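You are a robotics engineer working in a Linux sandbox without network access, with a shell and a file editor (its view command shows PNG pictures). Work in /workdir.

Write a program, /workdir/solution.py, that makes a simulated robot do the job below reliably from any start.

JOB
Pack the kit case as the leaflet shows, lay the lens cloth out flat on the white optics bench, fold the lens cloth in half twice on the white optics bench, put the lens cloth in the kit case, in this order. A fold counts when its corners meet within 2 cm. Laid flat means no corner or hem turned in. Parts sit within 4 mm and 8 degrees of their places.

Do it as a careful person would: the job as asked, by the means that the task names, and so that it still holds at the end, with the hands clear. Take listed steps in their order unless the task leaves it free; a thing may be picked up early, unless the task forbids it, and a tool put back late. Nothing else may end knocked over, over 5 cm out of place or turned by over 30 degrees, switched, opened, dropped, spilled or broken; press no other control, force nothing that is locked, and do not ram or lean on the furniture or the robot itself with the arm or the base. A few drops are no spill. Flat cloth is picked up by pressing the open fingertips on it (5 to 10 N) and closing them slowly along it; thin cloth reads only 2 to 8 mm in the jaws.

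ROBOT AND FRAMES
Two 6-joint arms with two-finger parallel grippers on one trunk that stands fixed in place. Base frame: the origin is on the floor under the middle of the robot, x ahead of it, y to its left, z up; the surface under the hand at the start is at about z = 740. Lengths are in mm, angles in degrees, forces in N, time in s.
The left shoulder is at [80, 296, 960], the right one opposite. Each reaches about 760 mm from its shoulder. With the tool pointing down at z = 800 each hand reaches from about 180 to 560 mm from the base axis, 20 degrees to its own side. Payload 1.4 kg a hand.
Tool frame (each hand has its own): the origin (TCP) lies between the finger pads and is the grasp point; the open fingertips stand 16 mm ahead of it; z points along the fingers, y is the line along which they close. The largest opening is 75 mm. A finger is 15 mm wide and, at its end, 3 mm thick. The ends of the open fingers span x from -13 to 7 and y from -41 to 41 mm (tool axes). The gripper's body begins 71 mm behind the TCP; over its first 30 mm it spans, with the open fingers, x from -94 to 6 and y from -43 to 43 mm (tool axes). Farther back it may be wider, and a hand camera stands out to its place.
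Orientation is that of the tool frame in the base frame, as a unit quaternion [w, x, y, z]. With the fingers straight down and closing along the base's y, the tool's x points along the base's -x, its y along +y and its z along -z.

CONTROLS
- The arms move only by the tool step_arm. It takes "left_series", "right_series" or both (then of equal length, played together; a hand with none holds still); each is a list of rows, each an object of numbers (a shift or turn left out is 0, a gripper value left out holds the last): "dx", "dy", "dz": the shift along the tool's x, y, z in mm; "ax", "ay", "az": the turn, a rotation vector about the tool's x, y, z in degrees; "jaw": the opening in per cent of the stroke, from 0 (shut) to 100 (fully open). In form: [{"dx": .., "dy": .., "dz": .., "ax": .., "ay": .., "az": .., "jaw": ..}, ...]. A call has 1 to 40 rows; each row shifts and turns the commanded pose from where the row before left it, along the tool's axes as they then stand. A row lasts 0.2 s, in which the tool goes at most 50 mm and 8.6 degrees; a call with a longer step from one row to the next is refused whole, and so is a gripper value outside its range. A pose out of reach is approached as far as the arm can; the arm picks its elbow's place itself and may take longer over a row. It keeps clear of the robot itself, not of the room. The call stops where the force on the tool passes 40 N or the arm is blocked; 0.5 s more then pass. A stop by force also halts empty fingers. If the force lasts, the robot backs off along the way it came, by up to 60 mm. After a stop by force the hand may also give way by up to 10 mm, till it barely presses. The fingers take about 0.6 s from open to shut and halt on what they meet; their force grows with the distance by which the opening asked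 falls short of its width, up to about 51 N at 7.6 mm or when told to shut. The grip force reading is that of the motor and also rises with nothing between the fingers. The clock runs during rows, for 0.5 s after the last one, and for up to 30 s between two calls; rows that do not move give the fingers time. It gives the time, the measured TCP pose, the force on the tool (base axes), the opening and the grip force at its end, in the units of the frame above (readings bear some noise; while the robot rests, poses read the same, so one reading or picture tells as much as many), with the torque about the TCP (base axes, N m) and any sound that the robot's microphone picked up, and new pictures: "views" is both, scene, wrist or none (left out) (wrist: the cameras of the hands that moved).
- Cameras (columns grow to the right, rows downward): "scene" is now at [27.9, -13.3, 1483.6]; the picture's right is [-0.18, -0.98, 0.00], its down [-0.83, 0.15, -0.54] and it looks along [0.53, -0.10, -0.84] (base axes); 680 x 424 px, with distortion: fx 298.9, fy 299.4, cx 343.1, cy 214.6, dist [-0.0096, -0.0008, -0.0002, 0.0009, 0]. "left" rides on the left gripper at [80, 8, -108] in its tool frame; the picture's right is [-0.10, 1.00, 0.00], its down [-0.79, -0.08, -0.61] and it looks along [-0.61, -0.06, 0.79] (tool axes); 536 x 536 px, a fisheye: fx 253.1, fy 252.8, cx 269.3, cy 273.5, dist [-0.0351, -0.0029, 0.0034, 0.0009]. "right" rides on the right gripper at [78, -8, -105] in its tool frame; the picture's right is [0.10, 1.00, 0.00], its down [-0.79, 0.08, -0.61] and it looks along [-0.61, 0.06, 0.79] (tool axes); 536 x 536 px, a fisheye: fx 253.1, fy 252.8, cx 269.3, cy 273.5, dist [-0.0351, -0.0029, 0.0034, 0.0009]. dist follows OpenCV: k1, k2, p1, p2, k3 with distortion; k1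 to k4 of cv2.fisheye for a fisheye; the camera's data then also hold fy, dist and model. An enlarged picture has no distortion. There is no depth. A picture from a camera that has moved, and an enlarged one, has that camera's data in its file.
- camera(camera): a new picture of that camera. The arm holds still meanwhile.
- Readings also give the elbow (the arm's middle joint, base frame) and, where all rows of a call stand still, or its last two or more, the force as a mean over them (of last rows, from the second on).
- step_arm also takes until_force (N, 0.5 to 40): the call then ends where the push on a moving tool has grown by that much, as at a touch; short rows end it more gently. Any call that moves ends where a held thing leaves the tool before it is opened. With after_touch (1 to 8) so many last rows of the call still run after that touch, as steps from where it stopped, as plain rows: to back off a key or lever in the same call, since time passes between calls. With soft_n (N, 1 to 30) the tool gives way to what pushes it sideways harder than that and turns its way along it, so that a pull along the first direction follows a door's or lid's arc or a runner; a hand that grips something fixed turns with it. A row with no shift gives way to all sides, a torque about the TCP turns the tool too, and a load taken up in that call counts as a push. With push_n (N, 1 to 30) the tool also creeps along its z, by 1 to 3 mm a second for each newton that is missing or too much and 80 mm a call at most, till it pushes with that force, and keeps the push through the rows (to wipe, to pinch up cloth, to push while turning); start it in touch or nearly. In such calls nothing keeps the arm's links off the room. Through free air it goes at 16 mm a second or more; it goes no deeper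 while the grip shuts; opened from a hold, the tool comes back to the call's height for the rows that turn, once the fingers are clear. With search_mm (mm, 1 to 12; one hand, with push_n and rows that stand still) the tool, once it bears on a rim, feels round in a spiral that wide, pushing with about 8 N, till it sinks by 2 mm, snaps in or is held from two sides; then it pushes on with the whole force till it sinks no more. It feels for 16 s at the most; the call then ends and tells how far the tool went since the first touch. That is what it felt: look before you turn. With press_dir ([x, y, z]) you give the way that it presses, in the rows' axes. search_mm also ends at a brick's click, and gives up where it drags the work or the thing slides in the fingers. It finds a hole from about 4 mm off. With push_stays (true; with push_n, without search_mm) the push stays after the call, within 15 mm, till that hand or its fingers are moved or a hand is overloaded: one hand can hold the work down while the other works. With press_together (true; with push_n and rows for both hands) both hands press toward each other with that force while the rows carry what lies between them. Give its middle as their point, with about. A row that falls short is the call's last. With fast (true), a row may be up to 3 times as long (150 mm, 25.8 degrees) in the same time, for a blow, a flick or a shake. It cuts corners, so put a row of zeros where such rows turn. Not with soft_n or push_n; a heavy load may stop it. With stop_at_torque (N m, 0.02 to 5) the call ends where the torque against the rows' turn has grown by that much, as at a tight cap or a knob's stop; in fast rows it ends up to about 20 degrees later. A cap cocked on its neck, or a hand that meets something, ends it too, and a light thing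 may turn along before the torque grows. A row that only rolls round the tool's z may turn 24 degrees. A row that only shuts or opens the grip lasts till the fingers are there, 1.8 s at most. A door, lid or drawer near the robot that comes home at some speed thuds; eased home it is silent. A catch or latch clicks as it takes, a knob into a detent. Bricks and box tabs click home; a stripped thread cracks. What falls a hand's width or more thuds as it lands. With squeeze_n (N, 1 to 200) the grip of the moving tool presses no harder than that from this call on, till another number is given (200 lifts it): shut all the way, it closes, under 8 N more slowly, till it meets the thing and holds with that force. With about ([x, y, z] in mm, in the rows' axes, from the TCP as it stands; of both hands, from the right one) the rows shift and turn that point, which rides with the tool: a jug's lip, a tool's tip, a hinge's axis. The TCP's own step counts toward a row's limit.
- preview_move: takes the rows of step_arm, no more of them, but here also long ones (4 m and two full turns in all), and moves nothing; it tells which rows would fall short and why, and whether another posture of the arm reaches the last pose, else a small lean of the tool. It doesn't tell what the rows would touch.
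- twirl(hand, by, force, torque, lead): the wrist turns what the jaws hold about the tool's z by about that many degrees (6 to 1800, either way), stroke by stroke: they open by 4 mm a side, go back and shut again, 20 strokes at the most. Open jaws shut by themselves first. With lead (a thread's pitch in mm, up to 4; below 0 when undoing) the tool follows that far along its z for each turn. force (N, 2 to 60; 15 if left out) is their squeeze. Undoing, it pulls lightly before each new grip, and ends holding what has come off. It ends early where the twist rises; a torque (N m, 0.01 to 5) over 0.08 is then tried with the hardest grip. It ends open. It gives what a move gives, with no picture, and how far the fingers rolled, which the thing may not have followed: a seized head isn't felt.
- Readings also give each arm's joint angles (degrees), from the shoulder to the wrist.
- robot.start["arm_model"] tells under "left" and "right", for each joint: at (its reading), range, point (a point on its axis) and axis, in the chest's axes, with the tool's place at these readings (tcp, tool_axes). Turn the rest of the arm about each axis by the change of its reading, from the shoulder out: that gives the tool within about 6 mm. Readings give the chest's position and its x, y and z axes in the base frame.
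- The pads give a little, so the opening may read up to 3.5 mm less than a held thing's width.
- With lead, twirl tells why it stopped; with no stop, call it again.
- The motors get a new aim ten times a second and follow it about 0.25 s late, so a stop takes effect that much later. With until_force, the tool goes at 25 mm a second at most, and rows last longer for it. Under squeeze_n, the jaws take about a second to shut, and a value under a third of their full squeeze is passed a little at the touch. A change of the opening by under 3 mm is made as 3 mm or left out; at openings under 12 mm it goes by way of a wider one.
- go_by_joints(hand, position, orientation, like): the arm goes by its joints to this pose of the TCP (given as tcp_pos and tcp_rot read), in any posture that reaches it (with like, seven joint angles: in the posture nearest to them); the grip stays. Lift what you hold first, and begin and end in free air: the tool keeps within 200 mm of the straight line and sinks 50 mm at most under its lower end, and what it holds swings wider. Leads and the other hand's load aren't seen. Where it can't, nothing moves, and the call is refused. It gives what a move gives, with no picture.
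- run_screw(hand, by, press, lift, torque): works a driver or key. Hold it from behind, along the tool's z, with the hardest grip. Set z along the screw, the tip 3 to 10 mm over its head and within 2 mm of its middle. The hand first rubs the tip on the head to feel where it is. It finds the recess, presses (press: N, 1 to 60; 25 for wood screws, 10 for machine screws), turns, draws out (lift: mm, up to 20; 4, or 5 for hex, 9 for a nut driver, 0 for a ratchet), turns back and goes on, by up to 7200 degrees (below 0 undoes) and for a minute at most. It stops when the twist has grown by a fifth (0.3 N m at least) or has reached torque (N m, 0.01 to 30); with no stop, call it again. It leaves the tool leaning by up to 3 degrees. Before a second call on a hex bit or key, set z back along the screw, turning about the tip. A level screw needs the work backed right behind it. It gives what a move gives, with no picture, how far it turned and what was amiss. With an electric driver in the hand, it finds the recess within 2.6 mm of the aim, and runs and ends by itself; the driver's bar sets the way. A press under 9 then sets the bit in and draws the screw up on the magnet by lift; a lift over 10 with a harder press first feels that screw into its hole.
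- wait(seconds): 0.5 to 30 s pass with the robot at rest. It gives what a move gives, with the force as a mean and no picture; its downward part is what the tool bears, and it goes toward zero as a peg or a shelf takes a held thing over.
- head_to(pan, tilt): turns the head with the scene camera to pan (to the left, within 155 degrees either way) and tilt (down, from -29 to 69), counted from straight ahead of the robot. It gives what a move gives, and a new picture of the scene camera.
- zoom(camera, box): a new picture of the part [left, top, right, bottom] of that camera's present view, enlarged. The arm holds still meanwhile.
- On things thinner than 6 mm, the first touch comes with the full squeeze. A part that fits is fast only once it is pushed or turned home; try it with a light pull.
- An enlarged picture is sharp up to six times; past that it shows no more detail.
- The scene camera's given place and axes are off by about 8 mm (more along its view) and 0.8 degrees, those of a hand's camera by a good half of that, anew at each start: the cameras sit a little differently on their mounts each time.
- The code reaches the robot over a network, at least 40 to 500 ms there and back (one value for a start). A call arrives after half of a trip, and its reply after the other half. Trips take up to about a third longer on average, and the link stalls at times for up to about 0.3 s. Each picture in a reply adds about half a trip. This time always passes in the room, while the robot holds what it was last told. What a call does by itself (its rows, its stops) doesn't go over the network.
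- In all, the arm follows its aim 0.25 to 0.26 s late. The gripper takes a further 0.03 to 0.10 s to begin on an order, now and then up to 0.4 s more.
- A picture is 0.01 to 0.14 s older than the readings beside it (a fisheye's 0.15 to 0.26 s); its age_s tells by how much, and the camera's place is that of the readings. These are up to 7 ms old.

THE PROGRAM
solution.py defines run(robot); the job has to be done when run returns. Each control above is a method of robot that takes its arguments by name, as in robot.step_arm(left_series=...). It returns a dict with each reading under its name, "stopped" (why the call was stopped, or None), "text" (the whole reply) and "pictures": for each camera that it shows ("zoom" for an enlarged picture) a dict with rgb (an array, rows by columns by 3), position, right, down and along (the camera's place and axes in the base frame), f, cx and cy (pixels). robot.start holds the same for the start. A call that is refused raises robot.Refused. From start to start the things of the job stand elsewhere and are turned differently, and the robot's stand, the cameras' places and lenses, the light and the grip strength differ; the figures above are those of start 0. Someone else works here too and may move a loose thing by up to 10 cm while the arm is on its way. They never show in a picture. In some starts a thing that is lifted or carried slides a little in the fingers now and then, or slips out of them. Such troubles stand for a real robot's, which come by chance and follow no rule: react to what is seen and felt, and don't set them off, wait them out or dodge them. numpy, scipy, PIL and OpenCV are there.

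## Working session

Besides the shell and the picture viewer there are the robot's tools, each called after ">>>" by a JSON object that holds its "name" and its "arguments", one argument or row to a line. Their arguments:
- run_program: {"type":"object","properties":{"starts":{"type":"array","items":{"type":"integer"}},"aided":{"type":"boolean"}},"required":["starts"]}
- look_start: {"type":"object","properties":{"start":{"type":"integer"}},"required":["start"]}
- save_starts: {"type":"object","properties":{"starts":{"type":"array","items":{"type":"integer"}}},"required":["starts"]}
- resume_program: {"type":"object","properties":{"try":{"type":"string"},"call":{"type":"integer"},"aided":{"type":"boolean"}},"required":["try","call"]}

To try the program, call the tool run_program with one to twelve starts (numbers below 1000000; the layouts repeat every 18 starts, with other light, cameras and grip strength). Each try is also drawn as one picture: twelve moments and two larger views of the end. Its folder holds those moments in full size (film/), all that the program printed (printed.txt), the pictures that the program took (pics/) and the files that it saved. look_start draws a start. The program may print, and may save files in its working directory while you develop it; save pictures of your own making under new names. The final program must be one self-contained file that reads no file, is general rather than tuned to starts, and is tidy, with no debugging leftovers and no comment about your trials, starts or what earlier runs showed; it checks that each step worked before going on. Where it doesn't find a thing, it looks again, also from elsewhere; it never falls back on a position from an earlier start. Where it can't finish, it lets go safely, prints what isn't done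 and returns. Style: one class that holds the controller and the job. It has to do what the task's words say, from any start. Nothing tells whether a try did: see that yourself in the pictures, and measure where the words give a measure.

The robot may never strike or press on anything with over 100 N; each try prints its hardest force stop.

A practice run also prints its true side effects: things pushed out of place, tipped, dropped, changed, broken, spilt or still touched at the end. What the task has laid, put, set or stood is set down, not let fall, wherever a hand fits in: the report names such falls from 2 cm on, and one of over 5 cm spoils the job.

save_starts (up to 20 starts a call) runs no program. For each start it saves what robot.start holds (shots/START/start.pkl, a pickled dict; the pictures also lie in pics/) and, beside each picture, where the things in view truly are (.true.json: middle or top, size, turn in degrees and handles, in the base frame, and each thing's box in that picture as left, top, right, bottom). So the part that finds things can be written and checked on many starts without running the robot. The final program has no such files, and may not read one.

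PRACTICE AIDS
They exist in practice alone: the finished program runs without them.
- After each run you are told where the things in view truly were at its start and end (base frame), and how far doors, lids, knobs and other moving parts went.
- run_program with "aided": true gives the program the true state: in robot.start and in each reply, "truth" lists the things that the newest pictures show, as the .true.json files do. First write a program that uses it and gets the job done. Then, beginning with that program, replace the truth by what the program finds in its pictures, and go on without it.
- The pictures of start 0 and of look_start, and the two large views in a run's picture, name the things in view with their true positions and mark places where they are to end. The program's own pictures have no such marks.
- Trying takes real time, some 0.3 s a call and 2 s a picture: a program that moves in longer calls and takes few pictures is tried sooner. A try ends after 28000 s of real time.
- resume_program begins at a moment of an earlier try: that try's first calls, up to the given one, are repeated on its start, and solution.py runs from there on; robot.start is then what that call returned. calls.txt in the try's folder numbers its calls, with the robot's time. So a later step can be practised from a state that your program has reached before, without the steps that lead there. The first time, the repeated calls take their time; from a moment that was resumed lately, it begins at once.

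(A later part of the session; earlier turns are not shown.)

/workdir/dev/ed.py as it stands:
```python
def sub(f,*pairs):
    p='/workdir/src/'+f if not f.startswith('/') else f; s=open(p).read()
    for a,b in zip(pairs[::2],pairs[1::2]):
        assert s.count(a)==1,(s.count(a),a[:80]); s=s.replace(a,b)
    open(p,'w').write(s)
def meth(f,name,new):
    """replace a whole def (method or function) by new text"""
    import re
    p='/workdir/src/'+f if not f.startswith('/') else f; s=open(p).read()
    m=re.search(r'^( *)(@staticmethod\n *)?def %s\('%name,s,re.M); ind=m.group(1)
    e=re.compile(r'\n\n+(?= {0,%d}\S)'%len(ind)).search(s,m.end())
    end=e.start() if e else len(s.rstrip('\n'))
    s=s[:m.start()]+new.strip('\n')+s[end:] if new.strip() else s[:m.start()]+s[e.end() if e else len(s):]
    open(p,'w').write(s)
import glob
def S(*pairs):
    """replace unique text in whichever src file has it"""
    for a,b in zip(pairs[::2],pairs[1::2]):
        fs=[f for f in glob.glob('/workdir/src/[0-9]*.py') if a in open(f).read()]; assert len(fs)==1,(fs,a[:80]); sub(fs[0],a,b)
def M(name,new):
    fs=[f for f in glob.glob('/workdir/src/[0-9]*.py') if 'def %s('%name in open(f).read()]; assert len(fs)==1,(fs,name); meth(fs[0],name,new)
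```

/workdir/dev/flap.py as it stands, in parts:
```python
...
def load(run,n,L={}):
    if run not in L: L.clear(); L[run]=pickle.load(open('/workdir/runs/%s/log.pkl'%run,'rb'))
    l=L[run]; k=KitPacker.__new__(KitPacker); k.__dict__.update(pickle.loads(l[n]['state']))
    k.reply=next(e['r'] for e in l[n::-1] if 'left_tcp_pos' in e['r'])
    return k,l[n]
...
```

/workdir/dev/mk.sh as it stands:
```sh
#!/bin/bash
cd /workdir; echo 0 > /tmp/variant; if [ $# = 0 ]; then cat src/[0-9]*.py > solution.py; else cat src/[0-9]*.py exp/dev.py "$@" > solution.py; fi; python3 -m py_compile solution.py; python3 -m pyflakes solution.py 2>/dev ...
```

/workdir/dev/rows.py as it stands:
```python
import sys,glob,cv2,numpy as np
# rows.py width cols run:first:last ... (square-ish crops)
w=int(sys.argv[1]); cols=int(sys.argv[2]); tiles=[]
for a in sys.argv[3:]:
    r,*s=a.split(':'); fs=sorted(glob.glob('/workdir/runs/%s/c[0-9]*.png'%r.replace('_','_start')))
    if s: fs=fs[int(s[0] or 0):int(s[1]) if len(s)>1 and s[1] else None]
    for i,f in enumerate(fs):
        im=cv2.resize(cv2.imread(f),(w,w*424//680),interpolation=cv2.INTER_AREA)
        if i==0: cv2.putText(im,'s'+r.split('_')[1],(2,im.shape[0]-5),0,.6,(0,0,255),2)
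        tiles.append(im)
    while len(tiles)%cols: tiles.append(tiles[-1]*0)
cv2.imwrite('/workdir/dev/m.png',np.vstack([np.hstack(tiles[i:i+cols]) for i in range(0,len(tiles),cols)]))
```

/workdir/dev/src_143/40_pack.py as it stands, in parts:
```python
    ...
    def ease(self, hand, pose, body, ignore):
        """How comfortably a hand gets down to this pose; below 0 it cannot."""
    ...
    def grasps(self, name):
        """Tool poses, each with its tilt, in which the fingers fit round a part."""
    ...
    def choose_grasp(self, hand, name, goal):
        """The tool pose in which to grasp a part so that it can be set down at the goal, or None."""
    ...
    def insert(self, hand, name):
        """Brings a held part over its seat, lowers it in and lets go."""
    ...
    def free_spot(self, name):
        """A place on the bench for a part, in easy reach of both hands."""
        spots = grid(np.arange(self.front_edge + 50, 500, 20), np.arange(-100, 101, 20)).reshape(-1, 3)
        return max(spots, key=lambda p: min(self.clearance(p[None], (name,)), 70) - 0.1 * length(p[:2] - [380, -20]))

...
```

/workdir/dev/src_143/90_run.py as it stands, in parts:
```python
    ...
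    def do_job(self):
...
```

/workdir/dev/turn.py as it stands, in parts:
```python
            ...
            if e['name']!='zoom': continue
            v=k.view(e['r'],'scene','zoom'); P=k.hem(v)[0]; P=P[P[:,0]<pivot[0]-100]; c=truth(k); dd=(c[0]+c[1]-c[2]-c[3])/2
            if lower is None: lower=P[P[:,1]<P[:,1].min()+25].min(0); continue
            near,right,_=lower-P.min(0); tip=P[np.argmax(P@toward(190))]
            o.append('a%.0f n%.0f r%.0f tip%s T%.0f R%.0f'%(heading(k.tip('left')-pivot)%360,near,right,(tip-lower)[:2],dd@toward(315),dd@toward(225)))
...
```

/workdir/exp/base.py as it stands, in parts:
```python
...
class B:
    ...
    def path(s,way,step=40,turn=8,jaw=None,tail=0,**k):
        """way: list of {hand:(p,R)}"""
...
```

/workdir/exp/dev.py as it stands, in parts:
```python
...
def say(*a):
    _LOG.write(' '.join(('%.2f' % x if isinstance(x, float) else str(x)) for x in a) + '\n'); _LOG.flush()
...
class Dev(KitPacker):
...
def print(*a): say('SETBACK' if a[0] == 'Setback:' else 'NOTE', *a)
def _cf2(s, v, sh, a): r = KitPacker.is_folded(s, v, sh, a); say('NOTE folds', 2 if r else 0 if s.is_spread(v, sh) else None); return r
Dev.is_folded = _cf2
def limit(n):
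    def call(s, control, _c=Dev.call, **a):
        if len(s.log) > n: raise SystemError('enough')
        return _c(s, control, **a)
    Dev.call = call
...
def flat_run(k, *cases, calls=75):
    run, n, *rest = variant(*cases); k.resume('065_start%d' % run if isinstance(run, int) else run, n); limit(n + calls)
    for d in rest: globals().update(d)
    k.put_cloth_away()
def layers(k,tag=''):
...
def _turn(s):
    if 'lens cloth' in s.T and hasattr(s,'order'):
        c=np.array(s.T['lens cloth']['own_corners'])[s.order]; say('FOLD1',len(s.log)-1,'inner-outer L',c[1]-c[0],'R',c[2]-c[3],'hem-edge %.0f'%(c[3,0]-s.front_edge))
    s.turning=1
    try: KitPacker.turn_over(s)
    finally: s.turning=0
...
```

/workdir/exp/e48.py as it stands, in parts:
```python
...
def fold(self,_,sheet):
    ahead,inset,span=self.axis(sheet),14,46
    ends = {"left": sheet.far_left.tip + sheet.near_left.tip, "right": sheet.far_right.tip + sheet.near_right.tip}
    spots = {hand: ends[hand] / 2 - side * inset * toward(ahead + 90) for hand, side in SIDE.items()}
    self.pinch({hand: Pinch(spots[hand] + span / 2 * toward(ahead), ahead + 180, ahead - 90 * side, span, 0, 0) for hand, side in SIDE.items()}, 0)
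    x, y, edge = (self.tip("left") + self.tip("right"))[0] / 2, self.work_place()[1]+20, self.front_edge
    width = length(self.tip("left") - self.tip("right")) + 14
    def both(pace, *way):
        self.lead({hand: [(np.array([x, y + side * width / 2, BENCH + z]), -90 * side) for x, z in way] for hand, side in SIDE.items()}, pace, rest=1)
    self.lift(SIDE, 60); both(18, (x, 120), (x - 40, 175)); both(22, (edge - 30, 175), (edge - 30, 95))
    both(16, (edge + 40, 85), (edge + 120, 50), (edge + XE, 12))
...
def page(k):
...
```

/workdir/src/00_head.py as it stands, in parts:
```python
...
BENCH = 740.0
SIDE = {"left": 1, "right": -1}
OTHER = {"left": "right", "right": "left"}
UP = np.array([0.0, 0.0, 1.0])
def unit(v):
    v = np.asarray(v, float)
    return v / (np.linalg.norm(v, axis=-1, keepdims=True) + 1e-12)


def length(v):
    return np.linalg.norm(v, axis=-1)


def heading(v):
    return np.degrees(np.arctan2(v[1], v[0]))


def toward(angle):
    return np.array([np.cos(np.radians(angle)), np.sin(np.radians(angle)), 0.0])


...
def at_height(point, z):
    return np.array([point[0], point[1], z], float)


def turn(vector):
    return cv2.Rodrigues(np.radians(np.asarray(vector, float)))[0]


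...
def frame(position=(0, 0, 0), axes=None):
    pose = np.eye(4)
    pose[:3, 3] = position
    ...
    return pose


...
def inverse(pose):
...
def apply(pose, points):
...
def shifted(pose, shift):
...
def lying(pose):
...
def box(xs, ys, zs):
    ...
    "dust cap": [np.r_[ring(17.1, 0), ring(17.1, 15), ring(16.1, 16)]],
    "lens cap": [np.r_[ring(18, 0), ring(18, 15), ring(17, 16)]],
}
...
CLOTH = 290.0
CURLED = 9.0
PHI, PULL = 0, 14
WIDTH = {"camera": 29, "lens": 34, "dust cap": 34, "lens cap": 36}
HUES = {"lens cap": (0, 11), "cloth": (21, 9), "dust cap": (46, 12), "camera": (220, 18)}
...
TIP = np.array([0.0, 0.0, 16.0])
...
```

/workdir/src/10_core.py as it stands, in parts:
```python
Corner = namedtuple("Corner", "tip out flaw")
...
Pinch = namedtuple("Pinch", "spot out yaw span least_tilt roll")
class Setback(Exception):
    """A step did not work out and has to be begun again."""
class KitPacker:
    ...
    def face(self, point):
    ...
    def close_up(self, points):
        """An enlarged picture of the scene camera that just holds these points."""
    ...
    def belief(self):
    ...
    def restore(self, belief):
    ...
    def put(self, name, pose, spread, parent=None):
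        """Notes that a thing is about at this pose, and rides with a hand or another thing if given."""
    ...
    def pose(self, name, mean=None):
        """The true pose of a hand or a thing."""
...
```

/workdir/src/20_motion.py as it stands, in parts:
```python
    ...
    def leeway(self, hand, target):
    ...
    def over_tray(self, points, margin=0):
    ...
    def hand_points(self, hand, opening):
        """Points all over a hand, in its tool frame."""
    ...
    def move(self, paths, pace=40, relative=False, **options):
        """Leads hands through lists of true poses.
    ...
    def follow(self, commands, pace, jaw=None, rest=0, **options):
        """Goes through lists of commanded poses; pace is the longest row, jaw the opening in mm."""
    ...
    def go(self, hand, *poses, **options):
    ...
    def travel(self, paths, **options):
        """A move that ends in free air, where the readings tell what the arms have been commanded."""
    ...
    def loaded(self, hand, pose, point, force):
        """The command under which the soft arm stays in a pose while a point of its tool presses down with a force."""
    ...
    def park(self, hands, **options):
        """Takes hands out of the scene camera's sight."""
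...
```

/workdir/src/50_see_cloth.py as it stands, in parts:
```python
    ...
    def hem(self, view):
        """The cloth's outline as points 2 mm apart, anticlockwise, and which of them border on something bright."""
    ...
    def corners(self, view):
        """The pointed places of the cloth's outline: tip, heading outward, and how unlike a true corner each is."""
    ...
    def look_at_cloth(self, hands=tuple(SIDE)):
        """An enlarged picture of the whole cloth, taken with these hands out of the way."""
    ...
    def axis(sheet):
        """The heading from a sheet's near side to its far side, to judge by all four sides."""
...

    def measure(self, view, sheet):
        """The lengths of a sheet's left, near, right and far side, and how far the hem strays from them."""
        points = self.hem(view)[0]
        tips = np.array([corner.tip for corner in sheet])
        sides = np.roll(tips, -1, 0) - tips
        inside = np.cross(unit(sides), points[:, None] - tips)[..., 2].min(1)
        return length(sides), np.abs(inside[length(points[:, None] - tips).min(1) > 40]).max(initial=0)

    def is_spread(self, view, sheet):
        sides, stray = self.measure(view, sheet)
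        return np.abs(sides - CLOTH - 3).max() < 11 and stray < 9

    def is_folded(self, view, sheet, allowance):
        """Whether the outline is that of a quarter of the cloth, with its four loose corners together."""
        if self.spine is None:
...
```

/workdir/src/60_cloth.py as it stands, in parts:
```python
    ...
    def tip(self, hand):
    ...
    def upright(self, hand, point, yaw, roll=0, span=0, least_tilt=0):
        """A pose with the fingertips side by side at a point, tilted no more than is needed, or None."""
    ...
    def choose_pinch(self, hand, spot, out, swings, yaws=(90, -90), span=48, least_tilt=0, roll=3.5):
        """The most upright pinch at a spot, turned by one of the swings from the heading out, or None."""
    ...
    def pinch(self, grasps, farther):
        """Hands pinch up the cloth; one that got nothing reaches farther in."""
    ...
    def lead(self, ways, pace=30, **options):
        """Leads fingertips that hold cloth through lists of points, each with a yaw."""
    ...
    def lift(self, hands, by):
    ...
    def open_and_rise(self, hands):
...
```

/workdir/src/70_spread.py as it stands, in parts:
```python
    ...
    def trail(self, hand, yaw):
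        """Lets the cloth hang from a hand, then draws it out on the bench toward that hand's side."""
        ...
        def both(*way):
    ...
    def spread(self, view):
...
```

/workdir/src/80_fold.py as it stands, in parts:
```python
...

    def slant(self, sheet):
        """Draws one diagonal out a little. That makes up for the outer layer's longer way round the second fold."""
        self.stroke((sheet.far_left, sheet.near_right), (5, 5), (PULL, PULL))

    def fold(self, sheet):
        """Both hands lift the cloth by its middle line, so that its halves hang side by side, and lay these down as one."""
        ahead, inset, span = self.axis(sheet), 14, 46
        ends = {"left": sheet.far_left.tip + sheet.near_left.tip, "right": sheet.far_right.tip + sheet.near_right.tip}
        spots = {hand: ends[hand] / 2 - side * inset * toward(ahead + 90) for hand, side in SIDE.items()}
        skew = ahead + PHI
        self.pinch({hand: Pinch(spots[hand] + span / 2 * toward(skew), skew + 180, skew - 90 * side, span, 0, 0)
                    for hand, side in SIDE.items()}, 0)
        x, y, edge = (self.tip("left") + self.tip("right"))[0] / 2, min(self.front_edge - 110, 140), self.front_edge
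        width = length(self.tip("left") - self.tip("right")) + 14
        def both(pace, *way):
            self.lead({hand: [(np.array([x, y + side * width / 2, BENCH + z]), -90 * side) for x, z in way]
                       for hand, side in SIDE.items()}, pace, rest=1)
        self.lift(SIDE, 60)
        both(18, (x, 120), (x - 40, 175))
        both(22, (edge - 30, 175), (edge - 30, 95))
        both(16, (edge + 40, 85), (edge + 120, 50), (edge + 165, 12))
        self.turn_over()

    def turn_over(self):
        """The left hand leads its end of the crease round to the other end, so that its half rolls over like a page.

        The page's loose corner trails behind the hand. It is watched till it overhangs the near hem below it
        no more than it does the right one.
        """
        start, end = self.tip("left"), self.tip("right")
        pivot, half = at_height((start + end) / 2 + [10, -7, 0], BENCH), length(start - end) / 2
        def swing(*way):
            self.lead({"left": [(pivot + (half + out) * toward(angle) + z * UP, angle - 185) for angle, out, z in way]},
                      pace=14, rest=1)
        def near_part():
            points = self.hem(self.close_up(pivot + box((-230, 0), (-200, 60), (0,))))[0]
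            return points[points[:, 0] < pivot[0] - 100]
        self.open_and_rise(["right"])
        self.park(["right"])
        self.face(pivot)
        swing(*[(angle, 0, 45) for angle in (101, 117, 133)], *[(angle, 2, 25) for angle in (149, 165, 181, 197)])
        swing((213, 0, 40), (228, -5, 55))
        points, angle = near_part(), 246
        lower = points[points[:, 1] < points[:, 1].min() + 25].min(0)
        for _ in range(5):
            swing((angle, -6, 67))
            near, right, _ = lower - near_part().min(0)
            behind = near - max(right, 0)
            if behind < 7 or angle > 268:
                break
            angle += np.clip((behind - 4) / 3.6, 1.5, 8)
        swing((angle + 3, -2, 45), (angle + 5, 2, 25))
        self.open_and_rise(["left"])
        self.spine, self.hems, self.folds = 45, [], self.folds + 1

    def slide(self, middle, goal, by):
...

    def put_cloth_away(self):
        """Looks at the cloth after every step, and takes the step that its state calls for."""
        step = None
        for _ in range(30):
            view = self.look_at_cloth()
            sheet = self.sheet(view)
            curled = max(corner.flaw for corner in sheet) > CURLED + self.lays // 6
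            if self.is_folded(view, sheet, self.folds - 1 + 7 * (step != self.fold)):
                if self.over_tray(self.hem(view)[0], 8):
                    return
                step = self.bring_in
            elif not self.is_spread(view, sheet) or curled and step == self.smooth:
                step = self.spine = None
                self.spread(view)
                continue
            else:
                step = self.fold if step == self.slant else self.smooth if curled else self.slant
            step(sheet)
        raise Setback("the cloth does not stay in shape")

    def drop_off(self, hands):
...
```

View /workdir/dev/m.png

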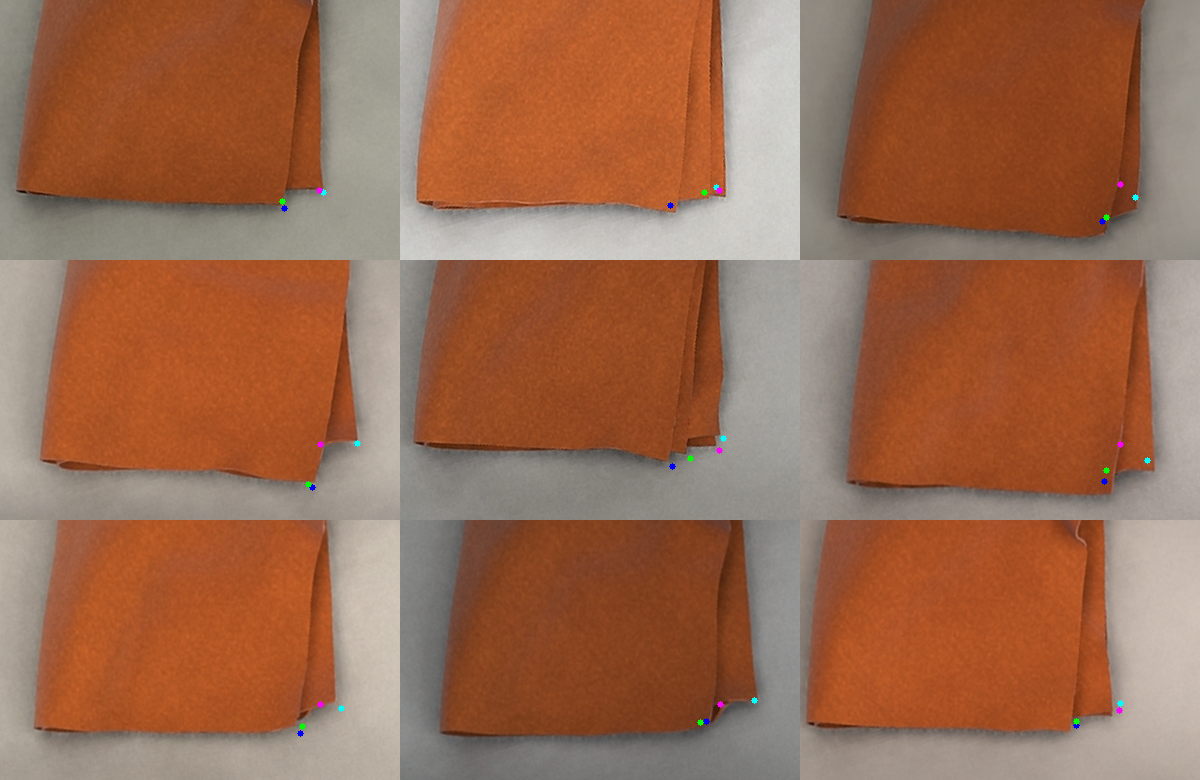

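```bash
cd /workdir && cp -r src dev/src_144 && python3 - <<'E'
import sys; sys.path.insert(0,'dev')
from ed import *
M('stroke',''); M('smooth','')
M('slant','''
    def slant(self, sheet):
        """Shut fingertips draw one diagonal out, so that the near hem lies a little to the right of the far one.

        That makes up for the outer layer's longer way round the second fold.
        """
        ends = (sheet.far_left, sheet.near_right) if self.shear(sheet) > -8 else (sheet.near_left, sheet.far_right)
        along, ways = unit(ends[0].tip - ends[1].tip), {}
        for (hand, side), end in zip(SIDE.items(), ends):
            options = ([self.upright(hand, end.tip - side * back * along, side * yaw) for back in (55, 41, 41)]
                       for yaw in (0, -30, 30, -60, 60, -90, 90))
            ways[hand] = next((way for way in options if all(pose is not None for pose in way)), None)
            if ways[hand] is None:
                return
        self.travel({hand: [shifted(way[0], lift * UP) for lift in (100, 25)] for hand, way in ways.items()}, jaw=0)
        self.move({hand: way[:1] for hand, way in ways.items()}, pace=8, relative=True)
        self.follow({hand: [self.loaded(hand, pose, TIP, force) for pose, force in zip(way, (5, 5, 0))]
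                     for hand, way in ways.items()}, 5)
        self.lift(SIDE, 70)
''')
S('''    def measure(self, view, sheet):''','''    @staticmethod
    def shear(sheet):
        """How far to the left of the far side a sheet's near side lies."""
        far_left, near_left, near_right, far_right = (corner.tip for corner in sheet)
        return (near_left + near_right - far_left - far_right) @ unit(far_left + near_left - far_right - near_right) / 2

    def measure(self, view, sheet):''',
'''        both(22, (edge - 30, 175), (edge - 30, 95))
        both(16, (edge + 40, 85), (edge + 120, 50), (edge + 165, 12))''',
'''        low = 95 if edge > 238 else 128  # Close to the trunk, the grippers have to stay above its board.
        both(22, (edge - 30, 175), (edge - 30, low))
        both(16, (edge + 40, low - 10), (edge + 120, low / 2), (edge + 165, 12))''',
'''        skew = ahead + PHI
        self.pinch({hand: Pinch(spots[hand] + span / 2 * toward(skew), skew + 180, skew - 90 * side, span, 0, 0)''',
'''        self.pinch({hand: Pinch(spots[hand] + span / 2 * toward(ahead), ahead + 180, ahead - 90 * side, span, 0, 0)''',
'CURLED = 9.0\nPHI, PULL = 0, 14\n','')
M('turn_over','''
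    def turn_over(self):
        """The left hand leads its end of the crease round to the other end, so that its half rolls over like a page.

        The page's loose corner trails behind the hand. How far it overhangs the hem below tells how far it has to go.
        """
        start, end = self.tip("left"), self.tip("right")
        pivot, half = at_height((start + end) / 2 + [10, -7, 0], BENCH), length(start - end) / 2
        def swing(*way):
            self.lead({"left": [(pivot + (half + out) * toward(angle) + z * UP, angle - 185) for angle, out, z in way]},
                      pace=14, rest=1)
        def outermost(width):
            points = self.hem(self.close_up(pivot + box((-230, 0), (-200, 60), (0,))))[0]
            points = points[points[:, 0] < points[:, 0].min() + 80]
            return points[points[:, 1] < points[:, 1].min() + width].min(0)
        self.open_and_rise(["right"])
        self.park(["right"])
        self.face(pivot)
        swing(*[(angle, 0, 45) for angle in (101, 117, 133)], *[(angle, 2, 25) for angle in (149, 165, 181, 197)])
        swing((213, 1, 40), (228, -2, 55))
        lower, angle = outermost(25), 246
        for look in range(4):
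            swing((angle, -3, 67))
            near, right, _ = lower - outermost(75)
            behind = np.clip(near - max(right, 0), 0, 30)
            if look > 1 and (behind < 4 or look == 3):
                break
            angle += (3.3 + 0.45 * behind) * (1 if look else 0.35)
        swing((angle + 3, 0, 45), (angle + 5, 4, 25))
        self.open_and_rise(["left"])
        self.spine, self.hems, self.folds = 45, [], self.folds + 1
''')
M('put_cloth_away','''
    def put_cloth_away(self):
        """Looks at the cloth after every step, and takes the step that its state calls for."""
        step = None
        for _ in range(30):
            view = self.look_at_cloth()
            sheet = self.sheet(view)
            if self.is_folded(view, sheet, self.folds - 1 + 7 * (step != self.fold)):
                if self.over_tray(self.hem(view)[0], 8):
                    return
                step = self.bring_in
            elif self.is_spread(view, sheet):
                step = self.fold if step == self.slant or -13 < self.shear(sheet) < -3.5 else self.slant
            else:
                step = self.spine = None
                self.spread(view)
                continue
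            step(sheet)
        raise Setback("the cloth does not stay in shape")
''')
M('is_spread','''
    def is_spread(self, view, sheet):
        """Whether the cloth lies flat, with no hem or corner turned in."""
        sides, stray = self.measure(view, sheet)
        return max(np.abs(sides - CLOTH - 3).max() - 2, stray, *(corner.flaw for corner in sheet)) < 9 + self.lays // 6
''')
E
sed -i 's/P=P\[P\[:,0\]<pivot\[0\]-100\]/P=P[P[:,0]<P[:,0].min()+80]/; s/lower-P.min(0)/lower-P[P[:,1]<P[:,1].min()+75].min(0)/' dev/turn.py; python3 dev/turn.py 144 | cut -c1-80; python3 dev/rows.py 260 7 144_54:7 144_55:5 144_56:4 144_60:4 144_65:4
```

```text
start54 a245 n22 r0 tip[-22.  36.] T-40 R-8 | a250 n9 r1 tip[-9. 24.] T-23 R-8 |
start55 a245 n24 r0 tip[-24.  44.] T-41 R-8 | a251 n8 r0 tip[-8. 28.] T-18 R-7 |
start56 a247 n18 r1 tip[-18.  28.] T-31 R1 | a251 n7 r2 tip[-6. 23.] T-17 R1
start57 a245 n24 r1 tip[-24.  28.] T-36 R5 | a250 n10 r3 tip[-10.  19.] T-23 R4 
start58 a245 n21 r3 tip[-21.  38.] T-39 R-6 | a250 n14 r4 tip[-14.  32.] T-32 R-
start59 a245 n26 r-0 tip[-26.  34.] T-37 R1 | a252 n8 r1 tip[-7. 21.] T-18 R-1
start60 a245 n25 r0 tip[-24.  40.] T-43 R-1 | a250 n12 r0 tip[-11.  32.] T-26 R-
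start65 a246 n26 r0 tip[-26.  44.] T-47 R-3 | a252 n13 r0 tip[-12.  31.] T-29 R-
start71 a245 n21 r0 tip[-21.  37.] T-41 R-11 | a250 n10 r0 tip[-10.  27.] T-28 R
```

View /workdir/dev/m.png

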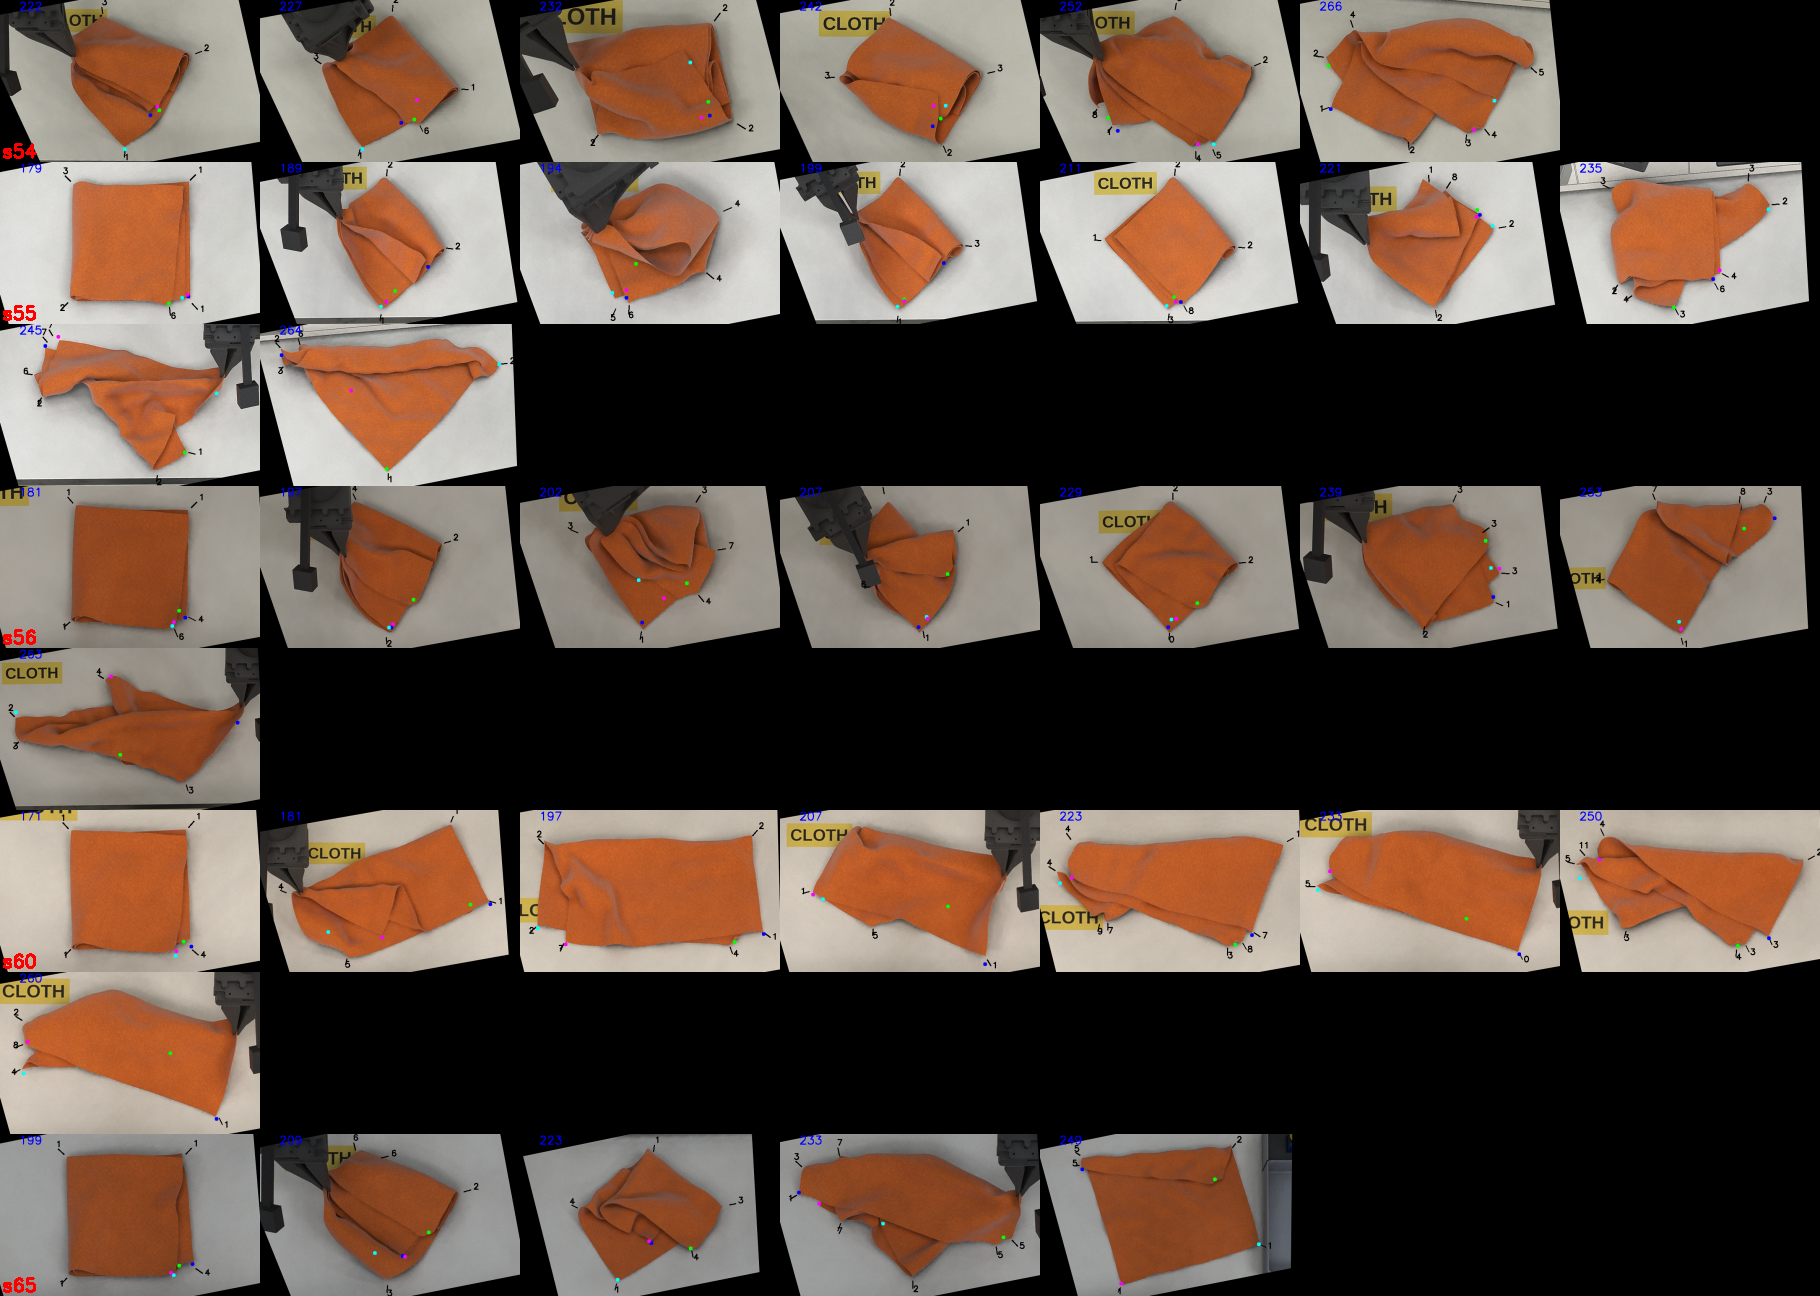

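```bash
cd /workdir && python3 - <<'E'
import sys; sys.path.insert(0,'dev')
from ed import *
M('take_any','''
    def take_any(self, hands, corners, top_layer=False):
        """One of these hands pinches the first of these corners that it can get at. Gives that hand, or None."""
        for corner, order in itertools.product(corners, range(len(hands))):
            hand = sorted(hands, key=lambda hand: -SIDE[hand] * (corner.tip[1] + 60))[order]
            if top_layer:
                grasp = self.choose_pinch(hand, corner.tip - 80 * toward(corner.out), corner.out, (45, -45), span=40, roll=0)
            else:
                grasp = self.choose_pinch(hand, corner.tip - 30 * toward(corner.out), corner.out, (0, 25, -25, 50, -50, 80, -80))
            if grasp:
                self.pinch({hand: grasp}, 14)
                return hand
        return None
''')
M('take_two_tips','''
    def take_two_tips(self, view):
        """One hand trails the cloth by a tip, so that it lies like a kite; the other takes a side tip of the kite.

        After a fold, and now and then if the cloth does not open, the first hand takes the top layer alone.
        """
        points = self.hem(view)[0]
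        middle, loose_end = points.mean(0), -28 if self.spine is None else self.spine + 180
        top_layer, self.rounds, self.spine = self.rounds % 3 == 0, self.rounds + 1, None
        def promise(corner):
            jut = corner.tip - middle
            return length(jut) + 0.8 * jut @ toward(loose_end) - 2.5 * corner.flaw + self.random.normal(0, 5 * self.rounds - 10)
        blunt = [Corner(point, heading(point - middle), 0) for point in points[::20]]
        tips = sorted(self.corners(view), key=promise)[::-1] + sorted(blunt, key=promise)[::-1]
        holder = self.take_any(SIDE, tips, top_layer)
        if holder is None:
            raise Setback("no hand can get at the cloth")
        for yaw, farthest in ((0, 320), (-60, 345), (30, 420)):
            self.trail(holder, yaw * SIDE[holder])
            view, held = self.look_at_cloth([OTHER[holder]]), self.tip(holder)
            if length(self.hem(view)[0] - held).max() < 250:
                self.rounds = 0
                break
            tips = [corner for corner in self.corners(view) if 150 + 10 * corner.flaw < length(corner.tip - held) < farthest]
            tips.sort(key=lambda corner: corner.flaw + abs(length(corner.tip - held) - 250) / 20)
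            if self.take_any([OTHER[holder]], tips):
                return
        raise Setback("no second tip of the cloth was found")
''')
S('self.random.normal(0, 5 * self.rounds - 10)','self.random.normal(0, 8 * max(self.rounds - 2, 0))',
  'self.lays, self.folds, self.hems, self.spine = 0, 0, [], None','self.lays, self.folds, self.rounds, self.hems, self.spine = 0, 0, 1, [], None',
  '''        ahead, inset, span = self.axis(sheet), 14, 46
''','''        ahead, inset, span = self.axis(sheet), 14, 46
        self.folds, self.rounds, self.hems, self.spine = self.folds + 1, 0, [], None
''',
  'self.spine, self.hems, self.folds = 45, [], self.folds + 1','self.spine = 45',
  'step = self.spine = None','step = None')
E
cat > exp/full2.py <<'E'
limit(310)
_if=Dev.is_folded
def _if2(s,v,sh,a):
    r=_if(s,v,sh,a)
    if r and len(s.log)<180: say('SETBACK          forced'); return False
    return r
Dev.is_folded=_if2
def main(k): k.do_job()
E
dev/mk.sh exp/full2.py
```

```text
(no output)
```

```bash
cd /workdir && cat > dev/a2.py <<'E'
exec(open('/workdir/dev/flap.py').read().split("if __name")[0])
k,e=load('142_start14',47); name='camera'
print(k.pose(name).round(2)[:3].tolist(), k.free_spot(name), k.front_edge)
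spot=k.free_spot(name)
for hand in SIDE:
    body=k.hand_points(hand,WIDTH[name]+22)
    for g,t in k.grasps(name):
        if t not in (-45,30,40): continue
        inh=inverse(g)@k.pose(name); o=[]
        for yaw in range(40,400,90):
            P=frame(spot,turn(yaw*UP))@inverse(inh); o.append('%.0f/%.0f'%(k.leeway(hand,P),k.leeway(hand,shifted(P,60*UP))))
        print(hand,t,'yaw %.0f'%(heading(g[:3,1])-90),'lee %.0f'%k.leeway(hand,g),'ease %.0f'%k.ease(hand,g,body,(name,)),'goal tilt %.0f'%(np.degrees(np.arcsin(P[2,0]))),'low %.0f'%(apply(P,body)[:,2].min()-740),o)
E
python3 dev/a2.py
```

```text
[[-0.0, -0.76, -0.66, 372.2], [0.0, -0.66, 0.76, -23.89], [-1.0, -0.0, 0.0, 754.5]] [370. -20. 740.] 279.7118811215773
left -45 yaw -229 lee -60 ease -1 goal tilt -45 low 16 ['14/4', '-61/-61', '0/-8', '37/37']
left 30 yaw -229 lee -61 ease -1 goal tilt -60 low -142 ['-127/-133', '-104/-109', '-121/-127', '-51/-52']
left 40 yaw -229 lee -61 ease -1 goal tilt -50 low -152 ['-133/-139', '-111/-115', '-128/-133', '-55/-58']
left -45 yaw -49 lee -46 ease -1 goal tilt 45 low -175 ['-136/-141', '-107/-112', '-130/-135', '-64/-64']
left 30 yaw -49 lee 43 ease 177 goal tilt 60 low -16 ['-4/-10', '-58/-63', '-34/-33', '-60/-60']
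left 40 yaw -49 lee 33 ease 177 goal tilt 50 low 4 ['7/-1', '-51/-56', '-11/-17', '-59/-59']
right -45 yaw -229 lee -2 ease -1 goal tilt -45 low 16 ['22/22', '13/13', '-62/-62', '1/1']
right 30 yaw -229 lee 25 ease 143 goal tilt -60 low -142 ['-65/-66', '-119/-117', '-99/-104', '-113/-119']
right 40 yaw -229 lee 19 ease 138 goal tilt -50 low -152 ['-68/-71', '-125/-130', '-105/-110', '-120/-125']
right -45 yaw -49 lee 25 ease -1 goal tilt 45 low -175 ['-63/-63', '-128/-133', '-101/-106', '-123/-127']
right 30 yaw -49 lee 9 ease 126 goal tilt 60 low -16 ['-61/-61', '7/1', '-53/-58', '-9/-14']
right 40 yaw -49 lee 2 ease 119 goal tilt 50 low 4 ['-60/-60', '17/9', '-46/-52', '4/-3']
```

```bash
cd /workdir && python3 - <<'E'
import sys; sys.path.insert(0,'dev')
from ed import *
S('(-45, -20, 0, 20, 30, 40)','(-45, -20, 0, 20, 32, 45)','turn((130 - heading','turn((205 - heading',
'''        if leeway < 0:
            return -1
''','''        if leeway < 0 or apply(pose, body)[:, 2].min() < BENCH:
            return -1
''',
'''            if score > easiest.get(tilt, [0])[0]:
                easiest[tilt] = score, grasp
''','''            kind = tilt, grasp[:3, 0] @ self.pose(name)[:3, 2] > 0
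            if score > easiest.get(kind, [0])[0]:
                easiest[kind] = score, grasp
''','for tilt, (score, grasp) in easiest.items():','for (tilt, _), (score, grasp) in easiest.items():')
E
cat > dev/a2.py <<'E'
exec(open('/workdir/dev/flap.py').read().split("if __name")[0])
k,e=load('142_start14',47)
def d(g): return None if g is None else (round(heading(g[:3,1])-90),round(np.degrees(np.arccos(-g[2,2]))))
for name in ('lens cap','lens'): print(name,[round(apply(g,k.hand_points('right',50))[:,2].min()-740,1) for g,t in list(k.grasps(name))[:6]])
for name in ('camera','lens'):
  p=k.pose('camera'); keep=k.belief(); k.things.pop('camera')
  for spot in ([370,-20,740],[320,60,740],[450,-100,740],[440,100,740]):
    o=[]
    for h in (130,170,205,240):
        k.put(name,frame(np.add(spot,WIDTH[name]/2*UP),turn((h-heading(p[:3,2]))*UP)@p[:3,:3]),[1]*6)
        o.append([d(k.choose_grasp(hand,name,frame(spot,turn(40*UP)))) for hand in ('right','left')])
    print(name,spot,o)
  k.restore(keep)
E
python3 dev/a2.py
```

```text
lens cap [np.float64(1.3), np.float64(3.1), np.float64(3.3), np.float64(3.6), np.float64(3.8), np.float64(4.0)]
lens [np.float64(23.3), np.float64(25.1), np.float64(25.3), np.float64(25.6), np.float64(25.8), np.float64(26.0)]
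camera [370, -20, 740] [[None, None], [None, None], [(25, 45), None], [(60, 45), None]]
camera [320, 60, 740] [[None, (-50, 45)], [None, None], [None, None], [(60, 45), None]]
camera [450, -100, 740] [[None, None], [None, None], [None, None], [None, None]]
camera [440, 100, 740] [[None, (-50, 45)], [(-190, 45), (-10, 45)], [None, (25, 45)], [None, (60, 45)]]
lens [370, -20, 740] [[None, (-50, 45)], [None, (-10, 45)], [(25, 45), (25, 45)], [(60, 45), None]]
lens [320, 60, 740] [[None, (-50, 45)], [None, None], [None, None], [(60, 45), None]]
lens [450, -100, 740] [[None, None], [None, None], [(25, 45), (-155, 45)], [None, None]]
lens [440, 100, 740] [[None, (-50, 45)], [(-10, 45), (-10, 45)], [(25, 45), (25, 45)], [(60, 45), (60, 45)]]
```

```bash
cd /workdir && python3 - <<'E'
import sys; sys.path.insert(0,'dev')
from ed import *
S('''        goals = [frame(spot, turn(40 * UP))]
        if lying(part):
            goals.append(frame(spot + WIDTH[name] / 2 * UP, turn((205 - heading(part[:3, 2])) * UP) @ part[:3, :3]))
''','''        goals = [frame(spot, turn(yaw * UP)) for yaw in (40, 70, 10)]
        if lying(part):
            swing = self.random.uniform(190, 250) - heading(part[:3, 2])
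            goals.append(frame(spot + WIDTH[name] / 2 * UP, turn(swing * UP) @ part[:3, :3]))
''')
E
sed -i 's/d(k.choose_grasp(hand,name,frame(spot,turn(40\*UP))))/sum(k.choose_grasp(hand,name,frame(spot,turn(y*UP))) is not None for y in (40,70,10))/; s/(130,170,205,240)/(130,190,220,250)/' dev/a2.py; python3 dev/a2.py | tail -8; dev/mk.sh exp/full2.py
```

```text
camera [370, -20, 740] [[0, 1], [0, 1], [2, 1], [2, 0]]
camera [320, 60, 740] [[0, 2], [0, 0], [0, 0], [1, 0]]
camera [450, -100, 740] [[0, 0], [1, 0], [1, 0], [0, 0]]
camera [440, 100, 740] [[0, 3], [1, 3], [1, 3], [1, 0]]
lens [370, -20, 740] [[0, 3], [0, 3], [3, 3], [3, 0]]
lens [320, 60, 740] [[0, 3], [0, 0], [0, 0], [3, 0]]
lens [450, -100, 740] [[0, 0], [3, 3], [3, 0], [3, 0]]
lens [440, 100, 740] [[0, 3], [3, 3], [3, 3], [3, 0]]
```

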